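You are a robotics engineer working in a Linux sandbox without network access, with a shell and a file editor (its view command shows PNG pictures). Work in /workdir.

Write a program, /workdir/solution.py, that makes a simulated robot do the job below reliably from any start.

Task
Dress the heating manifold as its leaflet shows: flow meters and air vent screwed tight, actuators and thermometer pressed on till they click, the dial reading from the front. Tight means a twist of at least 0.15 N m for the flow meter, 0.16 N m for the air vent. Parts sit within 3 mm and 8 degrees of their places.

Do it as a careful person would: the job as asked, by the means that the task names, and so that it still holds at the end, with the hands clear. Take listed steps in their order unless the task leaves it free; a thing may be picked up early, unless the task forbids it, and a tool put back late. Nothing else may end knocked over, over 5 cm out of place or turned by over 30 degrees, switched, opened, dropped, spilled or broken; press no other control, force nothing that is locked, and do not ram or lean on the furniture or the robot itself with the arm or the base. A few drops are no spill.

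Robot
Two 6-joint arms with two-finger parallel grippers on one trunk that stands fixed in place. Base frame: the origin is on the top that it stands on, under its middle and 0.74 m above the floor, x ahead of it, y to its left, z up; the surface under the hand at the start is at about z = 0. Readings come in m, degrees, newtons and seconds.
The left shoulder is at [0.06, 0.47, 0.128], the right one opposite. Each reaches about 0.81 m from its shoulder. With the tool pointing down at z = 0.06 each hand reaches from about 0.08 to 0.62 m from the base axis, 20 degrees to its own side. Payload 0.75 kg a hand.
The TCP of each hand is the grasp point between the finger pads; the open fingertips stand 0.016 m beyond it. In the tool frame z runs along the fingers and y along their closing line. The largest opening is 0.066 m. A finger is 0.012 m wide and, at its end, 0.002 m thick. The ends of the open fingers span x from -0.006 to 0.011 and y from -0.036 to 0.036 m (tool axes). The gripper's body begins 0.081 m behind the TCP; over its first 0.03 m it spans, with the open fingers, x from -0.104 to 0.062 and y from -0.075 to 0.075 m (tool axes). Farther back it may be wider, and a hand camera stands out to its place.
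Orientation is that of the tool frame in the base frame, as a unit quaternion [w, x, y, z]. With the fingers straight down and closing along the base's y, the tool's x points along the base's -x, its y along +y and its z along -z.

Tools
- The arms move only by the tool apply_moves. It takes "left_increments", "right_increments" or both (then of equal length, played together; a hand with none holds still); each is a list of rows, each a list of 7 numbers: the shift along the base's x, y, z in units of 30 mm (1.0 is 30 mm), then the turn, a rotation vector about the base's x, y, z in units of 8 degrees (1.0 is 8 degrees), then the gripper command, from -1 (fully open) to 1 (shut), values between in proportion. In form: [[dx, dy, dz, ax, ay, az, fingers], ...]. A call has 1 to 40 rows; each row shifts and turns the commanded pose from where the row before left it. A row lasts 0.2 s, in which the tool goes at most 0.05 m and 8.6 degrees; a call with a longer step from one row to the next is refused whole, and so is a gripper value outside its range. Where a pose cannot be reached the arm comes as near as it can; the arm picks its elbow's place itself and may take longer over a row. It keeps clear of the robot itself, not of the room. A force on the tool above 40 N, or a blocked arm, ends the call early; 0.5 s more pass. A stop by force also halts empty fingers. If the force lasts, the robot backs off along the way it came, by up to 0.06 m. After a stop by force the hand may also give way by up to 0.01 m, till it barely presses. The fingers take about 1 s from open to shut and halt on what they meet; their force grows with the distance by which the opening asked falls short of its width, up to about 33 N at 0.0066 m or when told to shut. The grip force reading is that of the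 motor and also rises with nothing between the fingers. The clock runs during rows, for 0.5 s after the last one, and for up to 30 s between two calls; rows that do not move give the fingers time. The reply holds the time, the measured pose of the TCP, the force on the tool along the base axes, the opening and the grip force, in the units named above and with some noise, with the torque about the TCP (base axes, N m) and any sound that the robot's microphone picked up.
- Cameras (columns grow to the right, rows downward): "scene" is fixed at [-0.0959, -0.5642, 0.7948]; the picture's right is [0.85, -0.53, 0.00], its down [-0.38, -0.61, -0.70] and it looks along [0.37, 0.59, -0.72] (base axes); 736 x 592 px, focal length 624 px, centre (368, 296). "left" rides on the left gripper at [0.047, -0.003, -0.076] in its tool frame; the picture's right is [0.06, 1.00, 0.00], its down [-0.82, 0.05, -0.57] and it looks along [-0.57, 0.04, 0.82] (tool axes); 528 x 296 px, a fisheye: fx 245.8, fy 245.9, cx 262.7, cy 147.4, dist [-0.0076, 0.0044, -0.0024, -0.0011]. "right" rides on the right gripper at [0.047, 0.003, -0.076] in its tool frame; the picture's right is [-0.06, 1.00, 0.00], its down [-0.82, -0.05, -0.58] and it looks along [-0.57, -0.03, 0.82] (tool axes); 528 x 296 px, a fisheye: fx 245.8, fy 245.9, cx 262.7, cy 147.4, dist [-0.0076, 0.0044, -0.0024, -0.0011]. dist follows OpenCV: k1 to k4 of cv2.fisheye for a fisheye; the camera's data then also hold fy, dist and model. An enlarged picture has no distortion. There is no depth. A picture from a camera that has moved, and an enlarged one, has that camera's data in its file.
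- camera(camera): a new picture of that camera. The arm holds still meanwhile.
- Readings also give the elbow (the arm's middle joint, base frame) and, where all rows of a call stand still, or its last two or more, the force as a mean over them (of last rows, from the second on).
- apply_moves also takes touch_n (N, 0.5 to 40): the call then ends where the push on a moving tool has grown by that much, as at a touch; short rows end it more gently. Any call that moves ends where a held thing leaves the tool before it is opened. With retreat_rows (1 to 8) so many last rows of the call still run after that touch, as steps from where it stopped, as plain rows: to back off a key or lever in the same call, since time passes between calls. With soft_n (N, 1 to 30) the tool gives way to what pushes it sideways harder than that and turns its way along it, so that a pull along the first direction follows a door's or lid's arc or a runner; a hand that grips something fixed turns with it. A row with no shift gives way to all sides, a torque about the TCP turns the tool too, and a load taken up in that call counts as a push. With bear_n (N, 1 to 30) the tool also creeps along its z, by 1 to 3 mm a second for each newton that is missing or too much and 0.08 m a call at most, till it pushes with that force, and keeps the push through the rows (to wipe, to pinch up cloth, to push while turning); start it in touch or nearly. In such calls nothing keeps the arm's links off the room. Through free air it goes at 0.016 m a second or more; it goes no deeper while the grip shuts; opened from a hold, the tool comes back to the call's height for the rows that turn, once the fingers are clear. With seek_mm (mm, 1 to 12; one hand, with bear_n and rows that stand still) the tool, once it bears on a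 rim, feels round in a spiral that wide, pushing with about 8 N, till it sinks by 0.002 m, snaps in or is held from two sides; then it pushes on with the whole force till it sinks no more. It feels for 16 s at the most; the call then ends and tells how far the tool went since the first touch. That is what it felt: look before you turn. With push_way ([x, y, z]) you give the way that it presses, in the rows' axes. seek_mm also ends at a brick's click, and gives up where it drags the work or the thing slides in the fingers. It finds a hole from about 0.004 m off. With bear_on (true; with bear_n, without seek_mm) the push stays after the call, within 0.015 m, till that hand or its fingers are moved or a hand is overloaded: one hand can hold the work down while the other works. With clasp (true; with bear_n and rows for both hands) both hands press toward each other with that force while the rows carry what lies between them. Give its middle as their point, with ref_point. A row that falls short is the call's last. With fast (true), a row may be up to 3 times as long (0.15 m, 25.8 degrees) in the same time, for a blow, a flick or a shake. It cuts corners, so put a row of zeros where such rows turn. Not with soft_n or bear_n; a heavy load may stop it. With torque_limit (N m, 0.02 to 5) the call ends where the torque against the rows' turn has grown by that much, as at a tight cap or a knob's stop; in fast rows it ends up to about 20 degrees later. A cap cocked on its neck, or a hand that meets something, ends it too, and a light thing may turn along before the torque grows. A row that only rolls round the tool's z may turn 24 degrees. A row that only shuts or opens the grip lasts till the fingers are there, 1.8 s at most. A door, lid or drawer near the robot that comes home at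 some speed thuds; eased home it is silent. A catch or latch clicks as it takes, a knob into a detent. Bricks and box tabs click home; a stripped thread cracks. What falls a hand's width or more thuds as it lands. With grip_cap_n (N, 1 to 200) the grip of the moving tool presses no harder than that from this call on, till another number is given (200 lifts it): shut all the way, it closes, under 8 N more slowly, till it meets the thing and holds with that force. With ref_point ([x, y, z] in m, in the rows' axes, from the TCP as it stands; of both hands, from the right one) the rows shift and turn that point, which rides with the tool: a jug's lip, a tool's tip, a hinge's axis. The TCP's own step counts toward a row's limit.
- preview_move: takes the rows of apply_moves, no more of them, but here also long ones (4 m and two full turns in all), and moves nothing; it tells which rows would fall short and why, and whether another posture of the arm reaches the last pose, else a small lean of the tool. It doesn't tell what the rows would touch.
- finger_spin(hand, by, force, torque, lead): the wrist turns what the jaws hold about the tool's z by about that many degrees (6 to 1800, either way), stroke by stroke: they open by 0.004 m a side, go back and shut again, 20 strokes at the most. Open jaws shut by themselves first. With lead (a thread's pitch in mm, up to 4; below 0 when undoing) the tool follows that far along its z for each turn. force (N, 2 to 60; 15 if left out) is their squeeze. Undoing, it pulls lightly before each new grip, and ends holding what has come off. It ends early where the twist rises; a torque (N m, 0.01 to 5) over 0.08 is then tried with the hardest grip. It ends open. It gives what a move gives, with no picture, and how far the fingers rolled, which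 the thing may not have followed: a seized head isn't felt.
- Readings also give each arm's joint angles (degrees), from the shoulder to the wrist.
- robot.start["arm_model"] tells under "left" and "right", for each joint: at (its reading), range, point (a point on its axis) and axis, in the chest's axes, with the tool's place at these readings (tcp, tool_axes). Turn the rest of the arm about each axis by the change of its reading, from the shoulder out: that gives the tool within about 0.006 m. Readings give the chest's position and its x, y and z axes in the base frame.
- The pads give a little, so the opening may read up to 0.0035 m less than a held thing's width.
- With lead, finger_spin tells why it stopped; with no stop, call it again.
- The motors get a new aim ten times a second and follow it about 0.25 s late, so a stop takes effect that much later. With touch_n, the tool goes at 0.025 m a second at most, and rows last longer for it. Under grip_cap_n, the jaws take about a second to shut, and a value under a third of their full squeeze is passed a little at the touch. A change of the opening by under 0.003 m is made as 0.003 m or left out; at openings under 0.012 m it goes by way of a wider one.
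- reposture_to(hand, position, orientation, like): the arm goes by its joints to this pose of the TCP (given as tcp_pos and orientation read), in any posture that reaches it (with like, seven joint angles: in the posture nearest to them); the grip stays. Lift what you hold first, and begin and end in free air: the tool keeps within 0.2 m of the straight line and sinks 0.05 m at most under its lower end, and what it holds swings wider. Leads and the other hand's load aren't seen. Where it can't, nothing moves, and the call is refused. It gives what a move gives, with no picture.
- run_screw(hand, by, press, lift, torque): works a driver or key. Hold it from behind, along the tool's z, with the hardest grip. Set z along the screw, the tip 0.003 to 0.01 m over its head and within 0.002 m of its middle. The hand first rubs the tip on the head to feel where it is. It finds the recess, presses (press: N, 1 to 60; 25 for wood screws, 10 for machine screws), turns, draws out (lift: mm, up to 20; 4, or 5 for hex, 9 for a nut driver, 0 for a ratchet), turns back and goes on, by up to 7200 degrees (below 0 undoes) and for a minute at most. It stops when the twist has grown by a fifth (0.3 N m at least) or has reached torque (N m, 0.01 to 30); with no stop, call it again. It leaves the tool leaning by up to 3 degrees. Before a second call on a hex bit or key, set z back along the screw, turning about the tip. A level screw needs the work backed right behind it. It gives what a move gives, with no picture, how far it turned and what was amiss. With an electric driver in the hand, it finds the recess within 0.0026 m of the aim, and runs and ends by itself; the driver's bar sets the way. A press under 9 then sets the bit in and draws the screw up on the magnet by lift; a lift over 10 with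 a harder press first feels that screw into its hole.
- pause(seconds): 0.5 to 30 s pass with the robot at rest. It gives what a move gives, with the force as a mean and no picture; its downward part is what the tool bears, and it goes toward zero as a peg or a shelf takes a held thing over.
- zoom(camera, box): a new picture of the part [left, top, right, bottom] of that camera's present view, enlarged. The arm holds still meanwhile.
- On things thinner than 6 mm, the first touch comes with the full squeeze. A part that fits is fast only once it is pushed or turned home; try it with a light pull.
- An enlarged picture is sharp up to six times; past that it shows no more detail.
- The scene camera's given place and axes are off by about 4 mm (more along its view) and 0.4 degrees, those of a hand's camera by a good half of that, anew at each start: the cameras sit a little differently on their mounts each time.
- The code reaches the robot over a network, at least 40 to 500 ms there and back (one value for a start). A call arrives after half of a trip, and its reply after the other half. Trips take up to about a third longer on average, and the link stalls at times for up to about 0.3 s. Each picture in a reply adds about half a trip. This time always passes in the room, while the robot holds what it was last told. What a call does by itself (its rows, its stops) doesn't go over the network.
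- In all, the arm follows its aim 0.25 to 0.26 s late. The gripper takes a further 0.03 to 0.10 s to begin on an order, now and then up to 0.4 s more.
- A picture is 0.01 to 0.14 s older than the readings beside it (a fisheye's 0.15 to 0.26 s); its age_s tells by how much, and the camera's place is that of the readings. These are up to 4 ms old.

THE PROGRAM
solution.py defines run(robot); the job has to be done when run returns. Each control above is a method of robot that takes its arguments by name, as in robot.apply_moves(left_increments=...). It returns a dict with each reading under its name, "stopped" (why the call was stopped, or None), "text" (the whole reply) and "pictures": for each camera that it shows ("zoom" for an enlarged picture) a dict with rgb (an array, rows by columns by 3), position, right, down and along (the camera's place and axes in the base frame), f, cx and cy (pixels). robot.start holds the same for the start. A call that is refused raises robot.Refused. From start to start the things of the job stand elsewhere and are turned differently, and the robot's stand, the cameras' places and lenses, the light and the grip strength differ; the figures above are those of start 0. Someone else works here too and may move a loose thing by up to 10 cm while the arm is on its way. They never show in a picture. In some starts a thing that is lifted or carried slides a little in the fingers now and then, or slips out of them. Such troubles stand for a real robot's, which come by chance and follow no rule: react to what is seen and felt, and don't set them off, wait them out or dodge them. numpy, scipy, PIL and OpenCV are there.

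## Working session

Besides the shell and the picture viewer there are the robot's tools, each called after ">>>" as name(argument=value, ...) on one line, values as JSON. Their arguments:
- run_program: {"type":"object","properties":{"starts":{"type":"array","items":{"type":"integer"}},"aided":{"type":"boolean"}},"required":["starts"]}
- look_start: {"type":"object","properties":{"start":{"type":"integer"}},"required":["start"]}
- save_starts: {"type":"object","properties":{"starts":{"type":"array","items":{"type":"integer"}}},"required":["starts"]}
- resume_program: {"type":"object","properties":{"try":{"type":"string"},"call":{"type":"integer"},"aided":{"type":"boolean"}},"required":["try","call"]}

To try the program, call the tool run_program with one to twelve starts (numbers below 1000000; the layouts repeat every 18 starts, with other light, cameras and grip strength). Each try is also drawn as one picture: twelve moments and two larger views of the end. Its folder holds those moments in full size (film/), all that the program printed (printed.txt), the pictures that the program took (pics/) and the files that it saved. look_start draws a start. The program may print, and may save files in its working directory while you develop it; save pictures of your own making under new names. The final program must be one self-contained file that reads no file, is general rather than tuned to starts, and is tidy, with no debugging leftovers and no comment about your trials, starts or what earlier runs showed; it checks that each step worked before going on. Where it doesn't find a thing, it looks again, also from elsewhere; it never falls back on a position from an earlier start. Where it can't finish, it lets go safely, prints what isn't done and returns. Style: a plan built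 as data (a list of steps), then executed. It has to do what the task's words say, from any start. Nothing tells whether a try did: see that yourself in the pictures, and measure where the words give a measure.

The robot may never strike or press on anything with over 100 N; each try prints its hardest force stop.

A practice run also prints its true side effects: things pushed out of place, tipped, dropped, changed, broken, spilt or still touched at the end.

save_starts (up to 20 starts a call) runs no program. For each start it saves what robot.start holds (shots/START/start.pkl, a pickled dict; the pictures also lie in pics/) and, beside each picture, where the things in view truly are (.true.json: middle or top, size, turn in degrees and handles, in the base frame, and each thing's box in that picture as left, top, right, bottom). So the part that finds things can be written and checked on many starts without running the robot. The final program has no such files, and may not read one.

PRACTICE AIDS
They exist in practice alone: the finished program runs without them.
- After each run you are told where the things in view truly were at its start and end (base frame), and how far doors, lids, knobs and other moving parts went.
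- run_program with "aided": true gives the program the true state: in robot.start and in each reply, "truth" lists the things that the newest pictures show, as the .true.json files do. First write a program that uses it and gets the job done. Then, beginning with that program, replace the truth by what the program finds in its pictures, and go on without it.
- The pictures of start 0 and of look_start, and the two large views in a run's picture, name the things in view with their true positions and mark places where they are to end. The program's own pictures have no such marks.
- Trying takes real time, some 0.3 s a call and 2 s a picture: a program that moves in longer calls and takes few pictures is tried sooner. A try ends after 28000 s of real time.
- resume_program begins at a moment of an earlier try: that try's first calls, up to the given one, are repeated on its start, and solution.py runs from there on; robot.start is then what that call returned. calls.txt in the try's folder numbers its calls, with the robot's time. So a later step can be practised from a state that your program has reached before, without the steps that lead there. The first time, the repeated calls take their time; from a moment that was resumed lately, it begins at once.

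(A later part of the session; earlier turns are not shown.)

```bash
cd /workdir; ls; wc -l src/*.py; cat build.sh; cat src/h_bench.py
```

```text
__pycache__
build.sh
dev.py
mont.py
pics
runs
shots
solution.py
src
start0
tmp
   67 src/a_head.py
   35 src/b_kin.py
  305 src/c_fit.py
  189 src/d_arm.py
  137 src/e_parts.py
  128 src/f_rig.py
  142 src/g_find.py
  177 src/h_bench.py
  416 src/i_steps.py
   70 src/j_plan.py
 1666 total
#!/bin/bash
cd /workdir; cat src/[a-s]_*.py $(for t in "$@"; do echo src/$t.py; done) > solution.py; python3 -m py_compile solution.py
# ---------------------------------------------------------------- room for the hands

HAND_BOXES = (((-19, -75, -98), (20, 75, -74)), ((20, -9, -93), (61, 9, -73)),
              ((-113, -22, -137), (-62, 22, -95)), ((-38, -26, -200), (31, 26, -85)))
LEANS = (0, *(way * lean for lean in (8, 16, 24, 32, 40, 48, 60, 75, 90, 105, 120, 135) for way in (1, -1)))
SPINS = range(0, 360, 15)
STEEPEST = 52                                                  # degrees of the tool from the vertical
TRAVEL_FLOOR = 0.1                                             # clears every loose part, seen or not
APPROACH_GAP, RELEASE_GAP = 16 * MM, 9 * MM


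def box_points(low, high, spacing):
    lines = [np.linspace(a, b, 1 + int(np.ceil((b - a) / spacing))) for a, b in zip(low, high)]
    points = np.stack(np.meshgrid(*lines), -1).reshape(-1, 3)
    return points[((points == low) | (points == high)).any(1)]


@lru_cache
def hand_points(width):
    """Points all over the hand, in the tool's frame."""
    points = [box_points(low, high, 13) for low, high in HAND_BOXES]
    for z in range(16, -75, -6):
        back, front = (np.interp(z, [-75, -55, 16], edge) for edge in ([-19, -27, -1.4], [20, 29, 8.7]))
        inner, outer = np.interp(z, [-55, 16], [7, 0]), np.interp(z, [-55, -37, 16], [27, 25, 2])
        section = [(back, inner), (front, inner), (0.6 * back, outer), (3, outer), (0.85 * front, outer)]
        points.append([(x, side * (y + width / 2 / MM), z) for x, y in section for side in (1, -1)])
    return np.vstack(points) * MM


def part_points(kind):
    return np.array([(*turn(UP, degrees)[0, :2] * radius, z + end * half)
                     for _, _, z, radius, _, half in kind.shape.solids
                     for end in (-1, 0, 1) for degrees in range(0, 360, 30)])


def grip(kind, lean, spin):
    """The tool's pose in a part's frame, spun about its axis and leant about the closing line."""
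    rotation, angle = turn(UP, spin) @ turn(AXIS_Y, -lean) @ DOWN, np.radians(abs(lean))
    height = kind.tip + (6 * np.cos(angle) + 5 * np.sin(angle)) * MM if abs(lean) < STEEPEST else kind.middle
    pad = np.array([0 if lean == 0 and kind in (FLOW_METER, VENT) else 3.5, 0, 10]) * MM
    return pose(UP * height - rotation @ pad, rotation)


def backed(tool, distance):
    return tool @ pose((0, 0, -distance))


def standoff(kind):
    """How far back the open fingers stand just clear of a part."""
    return max(30 * MM, kind.height - kind.tip + 6 * MM)


class Bench:
    """What is known to stand on the table, and the ways for the hands among it."""

    def __init__(self, rig):
        self.rig, self.board_place = rig, np.eye(4)
        self.loose, self.holders, self.mounted = [], [], {}
        self.body, self.leaflet = Shape(), Shape()
        self.body.cylinder((0, 0), 0, 600, 60)
        for arm in rig.arms:
            self.body.cylinder(arm.shoulder[:2] / MM, 0, 25, 110)
            self.body.cylinder(arm.shoulder[:2] / MM, 0, 220, 70)
        self.leaflet.box((100, 0, 100), (200, 900, 400))

    @property
    def board(self):
        return self.rig.manifold() @ self.board_place

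    def note_holder(self, kind, foot):
        """Remember the empty holder that a part with a stem was drawn from."""
        self.holders = [(kind, foot)] + [held for held in self.holders if np.linalg.norm((held[1] - foot)[:3, 3]) > 0.02]

    def fixtures(self, besides=None):
        """The manifold and what is on it, as (shape, pose) pairs."""
        manifold = self.rig.manifold()
        return [(MANIFOLD, manifold), *((port.kind.shape, manifold @ foot)
                                        for port, foot in self.mounted.items() if port is not besides)]

    def obstacles(self, besides=None):
        """All that the hands keep off; the leaflet is taken to lean back from anywhere behind the board."""
        board = self.board
        behind = unit(board[:3, 1] * np.sign(board[0, 1]))
        leaflet = pose(board[:3, 3] + 0.165 * behind, turn(UP, heading(behind)) @ turn(AXIS_Y, 17))
        return [*self.fixtures(besides), (self.body, np.eye(4)), (self.leaflet, leaflet),
                *((part.kind.shape, part.pose) for part in self.loose if part is not besides)]

    def room(self, points, obstacles):
        """The least gap between the points and anything; the ground, well known, may come nearer."""
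        ground = min(points[:, 2].min(), BOARD.distance(carry(inverse(self.board), points)).min())
        room = 3 * ground + 3 * MM
        for shape, where in obstacles:
            local = carry(inverse(where), points)
            local = local[shape.within(local, 0.04)]
            room = min(room, shape.distance(local).min() if len(local) else 0.04)
        return room

    def cost(self, arm, tools, width, obstacles):
        """How hard it is for a hand to take all these poses; infinite if it can't."""
        tilt = angle_between(tools[0][:3, 2], -UP)
        strain = max(arm.strain(tool) for tool in tools) if tilt < STEEPEST else np.inf
        if strain == np.inf:
            return strain
        room = self.room(np.vstack([carry(tool, hand_points(width)) for tool in tools]), obstacles) / MM
        return strain + (tilt / 25) ** 2 + (max(0, 12 - room) / 4) ** 2 if room > 2.5 else np.inf

    def grips(self, arm, kind, foot, rise, gap, besides, leans=LEANS):
        """{(lean, spin): cost} for the grips with which a hand can come to a part's pose, and lift it by rise."""
        obstacles, costs = self.obstacles(besides), {}
        for lean, spin in product(leans, SPINS):
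            tool = foot @ grip(kind, lean, spin)
            tools = [tool, backed(tool, standoff(kind) / 2), backed(tool, standoff(kind)), shifted(tool, rise * UP)]
            costs[lean, spin] = self.cost(arm, tools, kind.width + gap, obstacles)
        return {key: cost for key, cost in costs.items() if cost < np.inf}

    def vantage(self, point, distance):
        """The hand, and the pose for it, that best looks down on a point from a distance."""
        obstacles = self.obstacles()
        options = [(arm, backed(pose(point, turn(UP, spin) @ turn(AXIS_Y, lean) @ DOWN), distance))
                   for arm in self.rig.arms for lean in (0, 15, -15, 30, -30) for spin in range(0, 360, 30)]
        costs = [self.cost(arm, [tool, backed(tool, -0.02)], OPENING, obstacles) for arm, tool in options]
        if min(costs) == np.inf:
            raise Setback(f"no hand can look at {point.round(3)}")
        return options[np.argmin(costs)]

    def route(self, arm, goal, load=np.zeros((0, 3)), besides=None):
        """Waypoints up, across and down to a goal, as low as is clear; load: points of what the hand holds."""
        obstacles, points = self.obstacles(besides), np.vstack([hand_points(round(arm.width, 3)), load])

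        def sweep(path):
            return np.vstack([carry(forward(arm.shoulder + arm.errors[6:9], joints + arm.errors[:6]), points)
                              for joints in path])

        start, options = arm.tool, []
        for via, height in product(([], [arm.hub]), np.arange(max(start[2, 3], goal[2, 3]), 0.33, 0.015)):
            way = [arm.within_reach(shifted(tool, UP * (height - tool[2, 3]))) for tool in (start, *via, goal)] + [goal]
            if any(arm.joints_for(tool) is None for tool in way):
                continue
            up, most, whole = (arm.path(way[:count], 0.015, ease=False) for count in (1, -1, len(way)))
            across = sweep(most[len(up) - 1:])
            if across[:, 2].min() > TRAVEL_FLOOR:
                ends = self.room(sweep(whole[1:len(up)] + whole[len(most):]), obstacles)
                allowed = min(self.room(carry(tool, points), obstacles) for tool in (start, goal))
                options.append((min(self.room(across, obstacles), ends + max(14 * MM, 18 * MM - allowed)), way))
                if options[-1][0] > 16 * MM:
                    break
        room, way = max(options, key=lambda option: option[0], default=(0, None))
        if room < 6 * MM:
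            raise Setback(f"the {arm.name} hand has no clear way to {goal[:3, 3].round(3)}")
        return way

    def free_spots(self, part):
        """Points on the board with room for a part and the hand, the best first."""
        grid = level_grid(np.arange(-0.375, 0.38, 0.03), np.arange(-0.105, 0.11, 0.03), 0.02).reshape(-1, 3)
        grid = carry(self.board, grid)
        obstacles = self.obstacles(part) + [(kind.shape, foot) for kind, foot in self.holders]
        room = np.min([shape.distance(carry(inverse(where), grid)) for shape, where in obstacles], 0)
        merit = np.minimum(room, 0.1) - 0.25 * np.linalg.norm(grid - part.middle, axis=1)
        return [grid[i] for i in np.argsort(-merit) if room[i] > 0.05]

    def longest_stroke(self, port):
        """(arm, lean, spins): the widest clockwise sweep that a hand can make round a part in its port."""
        foot, obstacles, strokes = self.rig.manifold() @ port.foot(port.seat), self.obstacles(port), []
        for arm, lean in product(self.rig.arms, LEANS[:9]):
            spins = range(0, -720, -10)
            tools = [foot @ grip(port.kind, lean, spin) for spin in spins[:36]]
            clear = [self.cost(arm, [tool, shifted(tool, 6 * MM * UP)], port.kind.width + RELEASE_GAP, obstacles) < np.inf
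                     for tool in tools]
            for is_clear, run in groupby(spins, key=lambda spin: clear[-spin // 10 % 36]):
                run = list(run)
                if is_clear and len(run) > 3:
                    strokes.append((10 * len(run) - 4 * abs(lean), arm, lean, run))
        if not strokes:
            raise Setback(f"no hand can turn the {port.name}")
        return max(strokes, key=lambda stroke: stroke[0])[1:]
```

```bash
cd /workdir; cat src/i_steps.py src/j_plan.py
```

```text
# ---------------------------------------------------------------- the steps of the job

OVERVIEWS = ((58, 0.28), (45, 0.25), (70, 0.3))                # degrees inward and m from a shoulder
SURVEYS = (((55, 0.4), (55, 0.24), (15, 0.3)), ((74, 0.33), (30, 0.43), (-10, 0.2), (65, 0.47), (0, 0.43), (74, 0.2)))
CALIBRATION = ((0, 0.25, 0.25, 25, 0), (7, 0.08, 0.19, 0, 50), (0, 0.03, 0.2, 15, 0))
PUSHES = {ACTUATOR: (12, 17, 22, 27), THERMOMETER: (8, 12, 16)}  # N
SNUG, TIGHT = 0.16, 0.3                                        # N m, with the thread's own friction
MOST_TURNS = 7
HOVER = 13 * MM


@dataclass
class Load:
    """A part in a hand: its pose in the tool's frame, and the tool's pose where it was taken."""
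    kind: Kind
    held: np.ndarray
    origin: np.ndarray


def level(matrix):
    return pose([*matrix[:2, 3], BOARD_TOP], turn(UP, heading(matrix[:3, 0])))


def aligned(tool, load, foot):
    """The tool's pose, changed as little as needed to give its load the foot's place and axis."""
    part = tool @ load.held
    swing = turn_between(part[:3, 2], foot[:3, 2])
    if load.kind is THERMOMETER:
        twist = turn_vector(foot[:3, :3] @ (swing @ part[:3, :3]).T)
        swing = swing if np.linalg.norm(twist) > 25 else foot[:3, :3] @ part[:3, :3].T
    return shifted(turned(tool, swing, part[:3, 3]), foot[:3, 3] - part[:3, 3])


class Fitter:
    """Looks, takes, sets in, screws and presses; each step checks its work and raises Setback if it is amiss."""

    def __init__(self, robot):
        self.rig = Rig(robot)
        self.bench = Bench(self.rig)
        self.arm, self.load, self.clicked = None, None, set()
        self.chance = np.random.default_rng(0)

    # moving about

    def park(self):
        if self.arm:
            self.go(self.arm, self.arm.rest)
            self.arm = None

    def use(self, arm):
        if arm is not self.arm:
            self.park()
        self.arm = arm

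    def go(self, arm, goal, besides=None):
        self.use(arm)
        load = carry(self.load.held, part_points(self.load.kind)) if self.load else np.zeros((0, 3))
        arm.move(*self.bench.route(arm, goal, load, besides))

    def come_to(self, arm, kind, tool, gap, besides):
        """Stand with open fingers just short of a grip, and look."""
        self.go(arm, backed(tool, standoff(kind)), besides)
        arm.open_to(kind.width + gap)
        return self.rig.look(arm)

    def grasp(self, kind, tool):
        self.arm.settle(backed(tool, 0.6 * standoff(kind)), 1.2 * MM)
        self.arm.move(tool, step=0.006)
        self.arm.settle(tool, 1.5 * MM, 2)
        self.shut_on(kind)

    def shut_on(self, kind):
        self.arm.open_to(0)
        if not self.holds(kind):
            raise Setback(f"the fingers shut to {self.arm.width / MM:.0f} mm, which is not on the {kind.name}")

    def holds(self, kind):
        return -4.5 * MM < self.arm.width - kind.width < 2.5 * MM

    def let_go(self, kind):
        self.arm.open_to(kind.width + RELEASE_GAP)
        self.load = None
        self.arm.move(self.arm.within_reach(backed(self.arm.tool, standoff(kind))), step=0.01)

    # looking

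    def find_manifold(self):
        """Find the board and the manifold, from the scene camera or else from a hand."""
        for arm in self.rig.arms:
            arm.restate()
            arm.move(shifted(arm.tool, UP * max(0, 0.25 - arm.tool[2, 3])), arm.rest)
        view = self.rig.picture("scene")
        board = level(view.pose @ find_level(view, BOARD, RED, -4 * MM, 6 * MM).placed)
        fit = find_level(view, MANIFOLD, BRASS, 70 * MM, 4 * MM)
        for (inward, radius), arm in product(OVERVIEWS, self.rig.arms):
            if fit.support < 0.72:
                arm.move(arm.over(inward, radius, 0.25, 25))
                view = self.rig.look(arm)
                fit = find_level(view, MANIFOLD, BRASS, 70 * MM, 4 * MM)
                arm.move(arm.rest)
        if fit.support < 0.72:
            raise Setback("the manifold is nowhere in sight")
        self.rig.put_manifold(view.pose @ fit.placed)
        self.bench.board_place = inverse(self.rig.manifold()) @ board

    def calibrate(self, arm):
        """Learn an arm's errors from its own fingers and from views of the manifold."""
        self.rig.learn_mount(arm)
        seen = 0
        for aside, back, z, tilt, roll in CALIBRATION:
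            way = self.rig.manifold()[:3, 3] - arm.shoulder
            tool = arm.over(-arm.side * heading(way) - aside, np.hypot(*way[:2]) - back, z, tilt, roll)
            self.use(arm)
            arm.move(arm.within_reach(tool))
            view = self.rig.look(arm)
            start = None if seen else find_level(view, MANIFOLD, BRASS, 70 * MM, 4 * MM).placed
            seen += self.rig.learn_manifold(arm, view, start=start) is not None
        if seen < 2:
            raise Setback(f"the {arm.name} hand didn't get to see the manifold")

    def observe(self, view):
        """Note the loose parts that a view shows, in place of what was known there."""
        found = detect(view, self.bench.fixtures())
        self.bench.loose = found + [part for part in self.bench.loose
                                    if all(np.linalg.norm(part.middle - new.middle) > 0.03 for new in found)]
        return found

    def see_board(self, view):
        eye = inverse(view.pose)
        guess = eye @ self.bench.board
        prior = gaussian_prior(guess, np.diag([0.03, 0.03, 0.002, 0.005, 0.005, 0.02]) ** 2)
        blockers = [(shape, eye @ where) for shape, where in self.bench.fixtures()]
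        fit = search_shape(view, BOARD, [guess], 0.1 * view.f, prior, blockers)
        if fit.support > SEEN and fit.count > 40:
            self.bench.board_place = inverse(self.rig.manifold()) @ level(view.pose @ fit.placed)

    def survey(self, wanted):
        """Look over the table from one place after another, till so many of each kind are known."""
        for places, arm in product(SURVEYS, sorted(self.rig.arms, key=lambda arm: arm is not self.arm)):
            for inward, radius in places:
                if all(sum(part.kind is kind for part in self.bench.loose) >= count for kind, count in wanted.items()):
                    return
                self.go(arm, arm.within_reach(arm.over(inward, radius, 0.26, 0, self.chance.uniform(-15, 15))))
                arm.open_to(OPENING)
                view = self.rig.look(arm)
                self.see_board(view)
                self.observe(view)

    def inspect(self, kind):
        """Look closely at the handiest loose parts of a kind, giving each one that is still there."""
        self.survey({kind: 1})
        parts = [part for part in self.bench.loose if part.kind is kind]
        for part in sorted(parts, key=lambda part: (part.setbacks, round(part.tilt / 40), -part.evidence)):
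            arm, tool = self.bench.vantage(part.middle, 0.13)
            self.go(arm, tool)
            arm.open_to(OPENING)
            self.bench.loose = [other for other in self.bench.loose if other is not part]
            near = [new for new in self.observe(self.rig.look(arm))
                    if new.kind is kind and np.linalg.norm(new.middle - part.middle) < 0.12]
            if near:
                new = min(near, key=lambda new: np.linalg.norm(new.middle - part.middle))
                new.setbacks = part.setbacks + 1
                yield new

    def see_load(self, view, blockers):
        """Measure how the part sits in the fingers."""
        load, tool = self.load, self.arm.tool
        part = fit_part(view, load.kind, [tool @ load.held], 10 * MM, blockers, (5, 1.5, 5, 2, 10, 2), tool[:3, :3])
        if part.support < 0.45:
            raise Setback(f"the {load.kind.name} doesn't show between the fingers")
        load.held = inverse(tool) @ part.pose

    def see_manifold(self, view):
        blockers = self.bench.fixtures()[1:]
        if self.load:
            blockers.append((self.load.kind.shape, self.arm.tool @ self.load.held))
        self.rig.loosen_manifold(1 * MM, 0.3)
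        seen = self.rig.learn_manifold(self.arm, view, blockers)
        return self.rig.manifold() if seen is None else seen

    def see_mounted(self, port, view):
        """Check that a part stands in its port; gives the manifold's pose as the view shows it."""
        manifold = self.see_manifold(view)
        blockers = [(MANIFOLD, manifold), *self.bench.fixtures(port)[1:]]
        part = fit_part(view, port.kind, [manifold @ self.bench.mounted[port]], 8 * MM, blockers, (4, 4, 4, 4, 4, 20))
        foot = inverse(manifold) @ part.pose
        aside, above = np.linalg.norm(foot[:2, 3] / MM - port.xy), foot[2, 3] / MM - port.seat
        if part.support < 0.45 or aside > 4 or above > max(port.mouth - port.seat - 2, 5):
            del self.bench.mounted[port]
            self.bench.loose += [part] if part.support > 0.45 else []
            raise Setback(f"the {port.name} isn't in its place")
        self.bench.mounted[port] = port.foot(port.seat + above) @ pose(rotation=turn(UP, heading(foot[:3, 0])))
        return manifold

    # taking and putting

    def stations(self, part, port):
        """Where to bring a part, with the depth it goes in by: its port, else upright, else laid toward a shoulder."""
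        kind, spots = part.kind, self.bench.free_spots(part)[:10]
        if part.tilt < 45:
            yield self.rig.manifold() @ port.foot(port.rest), (port.mouth - port.rest) * MM, port
        if kind in STEMMED:
            yield from ((foot, 20 * MM, None) for owner, foot in self.bench.holders if owner is kind)
        else:
            yield from ((resting(kind, spot), 0, None) for spot in spots)
        for spot in spots if part.tilt > 45 else ():
            arm = min(self.rig.arms, key=lambda arm: np.linalg.norm(arm.shoulder - spot))
            yield resting(kind, spot, 90, heading(arm.shoulder - spot) + 35 * arm.side), 0, None

    def plan_move(self, part, port):
        """The best way to move a part on: (arm, grip, grip at the station, station), or None."""
        kind, bench = part.kind, self.bench
        takes = {arm: bench.grips(arm, kind, part.pose, 25 * MM, APPROACH_GAP, part) for arm in self.rig.arms}
        for station in self.stations(part, port):
            foot, depth, _ = station
            options = []
            for arm in self.rig.arms:
                leans = {lean for lean, _ in takes[arm]}
                puts = bench.grips(arm, kind, foot, depth + HOVER, RELEASE_GAP, part, leans)
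                for (here, first), (there, second) in product(takes[arm].items(), puts.items()):
                    if here[0] == there[0]:
                        cost = first + second + 8 * (kind is THERMOMETER and here != there)
                        options.append((cost + (part.setbacks - 1) * self.chance.random(), arm, here, there))
            if options:
                _, arm, here, there = min(options, key=lambda option: option[0])
                return arm, grip(kind, *here), grip(kind, *there), station
        return None

    def take(self, arm, part, hold):
        kind = part.kind
        view = self.come_to(arm, kind, part.pose @ hold, APPROACH_GAP, part)
        seen = fit_resting(view, kind, [part.pose, *any_pose(kind, part.middle)], 10 * MM, self.bench.fixtures())
        swing = angle_between(seen.pose[:3, 2], part.pose[:3, 2])
        if seen.evidence < kind.least_evidence / 2 or swing > 15 or np.linalg.norm(seen.middle - part.middle) > 8 * MM:
            raise Setback(f"the {kind.name} isn't where it was")
        foot = pose(seen.pose[:3, 3], turn_between(part.pose[:3, 2], seen.pose[:3, 2]) @ part.pose[:3, :3])
        self.grasp(kind, foot @ hold)
        self.load = Load(kind, inverse(arm.tool) @ seen.pose, arm.tool)
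        self.bench.loose.remove(part)
        if kind in STEMMED and part.tilt < 10:
            self.bench.note_holder(kind, foot)
        arm.move(shifted(arm.tool, 25 * MM * UP), step=0.008)

    def aim(self, tool, foot, depth, port):
        """Hold the load over a station; gives the tool's pose that brings it home."""
        arm, kind = self.arm, self.load.kind
        for _ in range(4):
            view = self.rig.look(arm)
            self.see_load(view, self.bench.fixtures())
            if port:
                foot = self.see_manifold(view) @ port.foot(port.rest)
            tool = aligned(tool, self.load, foot)
            if self.bench.room(carry(tool, hand_points(kind.width)), self.bench.obstacles()) < 0:
                raise Setback(f"the {kind.name} has slid too far in the fingers")
            hover = shifted(tool, (depth + HOVER) * UP)
            if arm.miss(hover) < 5 * MM:
                break
            arm.move(hover, step=0.01)
        return tool

    def lower(self, tool, depth):
        """Bring the load down with a light push; tells whether it went all the way."""
        arm = self.arm
        arm.move(shifted(tool, (depth + 4 * MM) * UP), step=0.005)
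        arm.settle(shifted(tool, (depth + 4 * MM) * UP), 0.7 * MM)
        for left in np.linspace(max(depth - 6 * MM, 0), 0, 1 + (depth > 7 * MM)):
            arm.move(shifted(tool, left * UP), step=0.003, push=4)
            if depth and arm.tool[2, 3] - tool[2, 3] > left + 2.8 * MM:
                return False
        return True

    def put(self, hold, foot, depth, port):
        """Carry the load to a station and set it in, looking anew whenever it catches on the rim."""
        arm, tool = self.arm, foot @ hold
        self.go(arm, shifted(tool, (depth + HOVER) * UP))
        for miss in range(6):
            tool = self.aim(tool, foot, depth, port)
            aside = turn(UP, 100 * miss)[0] * min(miss // 2, 2) * 0.8 * MM
            if self.lower(shifted(tool, aside), depth):
                return tool
            arm.move(shifted(tool, (depth + HOVER) * UP), step=0.005)
        raise Setback(f"the {self.load.kind.name} doesn't go in")

    def push_home(self, port, tool, snaps):
        """Press harder and harder till the part is heard to click."""
        for force in PUSHES[port.kind]:
            if self.rig.snaps == snaps:
                self.arm.move(tool, push=force)
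        if self.rig.snaps > snaps:
            self.clicked.add(port)

    def set_in(self, port):
        """Bring a loose part to its port, by way of the table if it has to be stood up first."""
        if port.needs and port.needs not in self.bench.mounted:
            self.set_in(port.needs)
        for _ in range(5):
            moves = ((part, self.plan_move(part, port)) for part in self.inspect(port.kind))
            part, move = next(((part, move) for part, move in moves if move), (None, None))
            if move is None:
                raise Setback(f"there is no {port.kind.name} that a hand can take")
            arm, here, there, station = move
            self.take(arm, part, here)
            snaps = self.rig.snaps
            tool = self.put(there, *station)
            foot = arm.tool @ self.load.held
            if station[-1] is port:
                break
            self.bench.loose.append(Part(port.kind, foot, evidence=np.inf))
            self.let_go(port.kind)
        else:
            raise Setback(f"the {port.kind.name} won't stand up")
        if port.kind in PUSHES:
            self.push_home(port, tool, snaps)
        arm.move(tool)
        spin = heading((inverse(self.rig.manifold()) @ foot)[:3, 0])
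        self.bench.mounted[port] = port.foot(port.rest) @ pose(rotation=turn(UP, spin))
        self.let_go(port.kind)
        self.see_mounted(port, self.rig.look(arm))

    # fastening

    def stroke(self, tools, tight):
        """Turn through the poses, in small steps once the twist rises; tells whether the part came tight."""
        arm, at, snug = self.arm, 0, 0
        while at < len(tools) - 1:
            if arm.twist > SNUG:
                at, snug = at + 1, snug + 1
                arm.move(tools[at])
            else:
                stopped = arm.move(*tools[at + 1:], torque_limit=SNUG)["stopped"]
                at = min(np.argmin([arm.miss(tool) for tool in tools]) + 1, len(tools) - 1) if stopped else len(tools) - 1
                if stopped:
                    arm.move(tools[at])
            if arm.twist > tight or snug > 12:
                return True
        return False

    def screw(self, port):
        """Screw a part that stands in its port tight, stroke by stroke."""
        if port not in self.bench.mounted:
            self.set_in(port)
        kind, (arm, lean, spins) = port.kind, self.bench.longest_stroke(port)
        holds = [port.foot(port.seat + 2) @ grip(kind, lean, spin) for spin in range(spins[0], spins[-1] - 1, -5)]
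        for count in range(int(MOST_TURNS * 360 / (spins[0] - spins[-1])) + 1):
            if count % 6 == 0:
                view = self.come_to(arm, kind, self.rig.manifold() @ holds[0], RELEASE_GAP, port)
                manifold = self.see_mounted(port, view)
                tools = [manifold @ hold for hold in holds]
                self.grasp(kind, tools[0])
            else:
                arm.open_to(kind.width + RELEASE_GAP)
                arm.move(*tools[-2::-1])
                arm.settle(tools[0], 1.2 * MM, 2)
                self.shut_on(kind)
            tight = self.stroke(tools, TIGHT + 0.3 * np.sin(np.radians(abs(lean))))
            if tight or count % 6 == 5:
                self.let_go(kind)
            if tight:
                self.see_mounted(port, self.rig.look(arm))
                if self.bench.mounted[port][2, 3] / MM > port.seat + 3:
                    raise Setback(f"the {port.name} binds before it is home")
                return
        raise Setback(f"the {port.name} doesn't come tight")

    def askew(self, port):
        return heading(self.bench.mounted[port][:3, 0]) if port.kind is THERMOMETER else 0.0

    def press(self, port):
        """See that a part has clicked, and that a dial reads from the front; if not, take it again to set that right."""
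        if port not in self.bench.mounted:
            self.set_in(port)
        if port in self.clicked and abs(self.askew(port)) < 4:
            return
        kind, foot, options = port.kind, self.rig.manifold() @ port.foot(port.seat), []
        change = -np.clip(self.askew(port), -60, 60)
        for arm in self.rig.arms:
            ends = self.bench.grips(arm, kind, foot @ pose(rotation=turn(UP, change)), 0, RELEASE_GAP, port)
            options += [(cost + ends[key], arm, key) for key, cost in
                        self.bench.grips(arm, kind, foot, 0, RELEASE_GAP, port).items() if key in ends]
        if not options:
            raise Setback(f"no hand can press the {port.name}")
        _, arm, key = min(options, key=lambda option: option[0])
        view = self.come_to(arm, kind, foot @ grip(kind, *key), RELEASE_GAP, port)
        foot = self.see_mounted(port, view) @ port.foot(port.seat)
        self.grasp(kind, foot @ grip(kind, *key))
        change = -np.clip(self.askew(port), -65, 65)
        tools = [foot @ grip(kind, key[0], key[1] + share * change) for share in np.linspace(0, 1, 8)]
        arm.move(*tools[1:])
        if port not in self.clicked:
            self.push_home(port, tools[-1], self.rig.snaps)
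            arm.move(tools[-1])
        self.let_go(kind)
        self.see_mounted(port, self.rig.look(arm))
        if port not in self.clicked or abs(self.askew(port)) > 5:
            raise Setback(f"the {port.name} is turned askew" if port in self.clicked else f"the {port.name} didn't click")

    # after a setback

    def recover(self):
        """Put back what the hand carries, or let go of what it grips, and draw it clear."""
        arm = self.arm
        if arm is None:
            return
        arm.restate()
        if self.load and arm.width > self.load.kind.width / 3:
            load = self.load
            self.go(arm, shifted(load.origin, 25 * MM * UP))
            self.lower(load.origin, 20 * MM if load.kind in STEMMED else 0)
            self.bench.loose.append(Part(load.kind, load.origin @ load.held, setbacks=1))
        self.load = None
        if arm.fingers > 0.9:
            arm.open_to(arm.width + RELEASE_GAP)
        if arm.tool[2, 3] < 0.17:
            arm.move(arm.within_reach(backed(arm.tool, 0.04)), step=0.01)


# ---------------------------------------------------------------- the plan

TRIES = 5


@dataclass
class Step:
    """A Fitter's method and what it works on. Nothing more is done after a vital step has failed."""
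    name: str
    action: object
    arguments: tuple = ()
    vital: bool = False


def preparation(fitter):
    return [Step("find the manifold", fitter.find_manifold, vital=True),
            *(Step(f"calibrate the {arm.name} arm", fitter.calibrate, (arm,), vital=True) for arm in fitter.rig.arms),
            Step("find the parts", fitter.survey, ({FLOW_METER: 3, VENT: 1, RING: 3, ACTUATOR: 3, THERMOMETER: 1},))]


def far_first(fitter, ports):
    """Ports in the order in which the arm that brings their parts doesn't reach over what it has set."""
    parts = [part.middle for part in fitter.bench.loose if part.kind is ports[0].kind] or [np.zeros(3)]
    arm = min(fitter.rig.arms, key=lambda arm: np.linalg.norm(arm.shoulder - np.mean(parts, 0)))
    return sorted(ports, key=lambda port: -np.linalg.norm((fitter.rig.manifold() @ port.foot(0))[:3, 3] - arm.shoulder))


def leaflet(fitter):
    """The leaflet's steps, in its order."""
    screw, press = ("screw tight", fitter.screw), ("press home", fitter.press)
    steps = []
    for ports, fastening in ((BOSSES, [screw]), ([END_BOSS], [screw]), (VALVES, []), (COLLARS, [press]), ([POCKET], [press])):
        for port, (verb, action) in product(far_first(fitter, ports), [("set in", fitter.set_in), *fastening]):
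            steps.append(Step(f"{verb} the {port.name}", action, (port,)))
    return steps


def attempt(fitter, step):
    """Try a step a few times, recovering after each setback; tells whether it is done."""
    for _ in range(TRIES):
        try:
            step.action(*step.arguments)
            return True
        except Setback as setback:
            print(f"{step.name}: {setback}")
        try:
            fitter.recover()
        except Setback as setback:
            print(f"recovering: {setback}")
    return False


def execute(fitter, steps):
    """Run steps in their order; gives those that aren't done."""
    undone = []
    for number, step in enumerate(steps):
        if not attempt(fitter, step):
            if step.vital or fitter.load:
                return undone + steps[number:]
            undone.append(step)
    return undone


def run(robot):
    fitter = Fitter(robot)
    undone = execute(fitter, preparation(fitter))
    if not any(step.vital for step in undone):
        undone = execute(fitter, leaflet(fitter))
    undone += execute(fitter, [Step("draw the hands clear", fitter.park)])
    print("Not done: " + "; ".join(step.name for step in undone) if undone else "The manifold is dressed.")
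```

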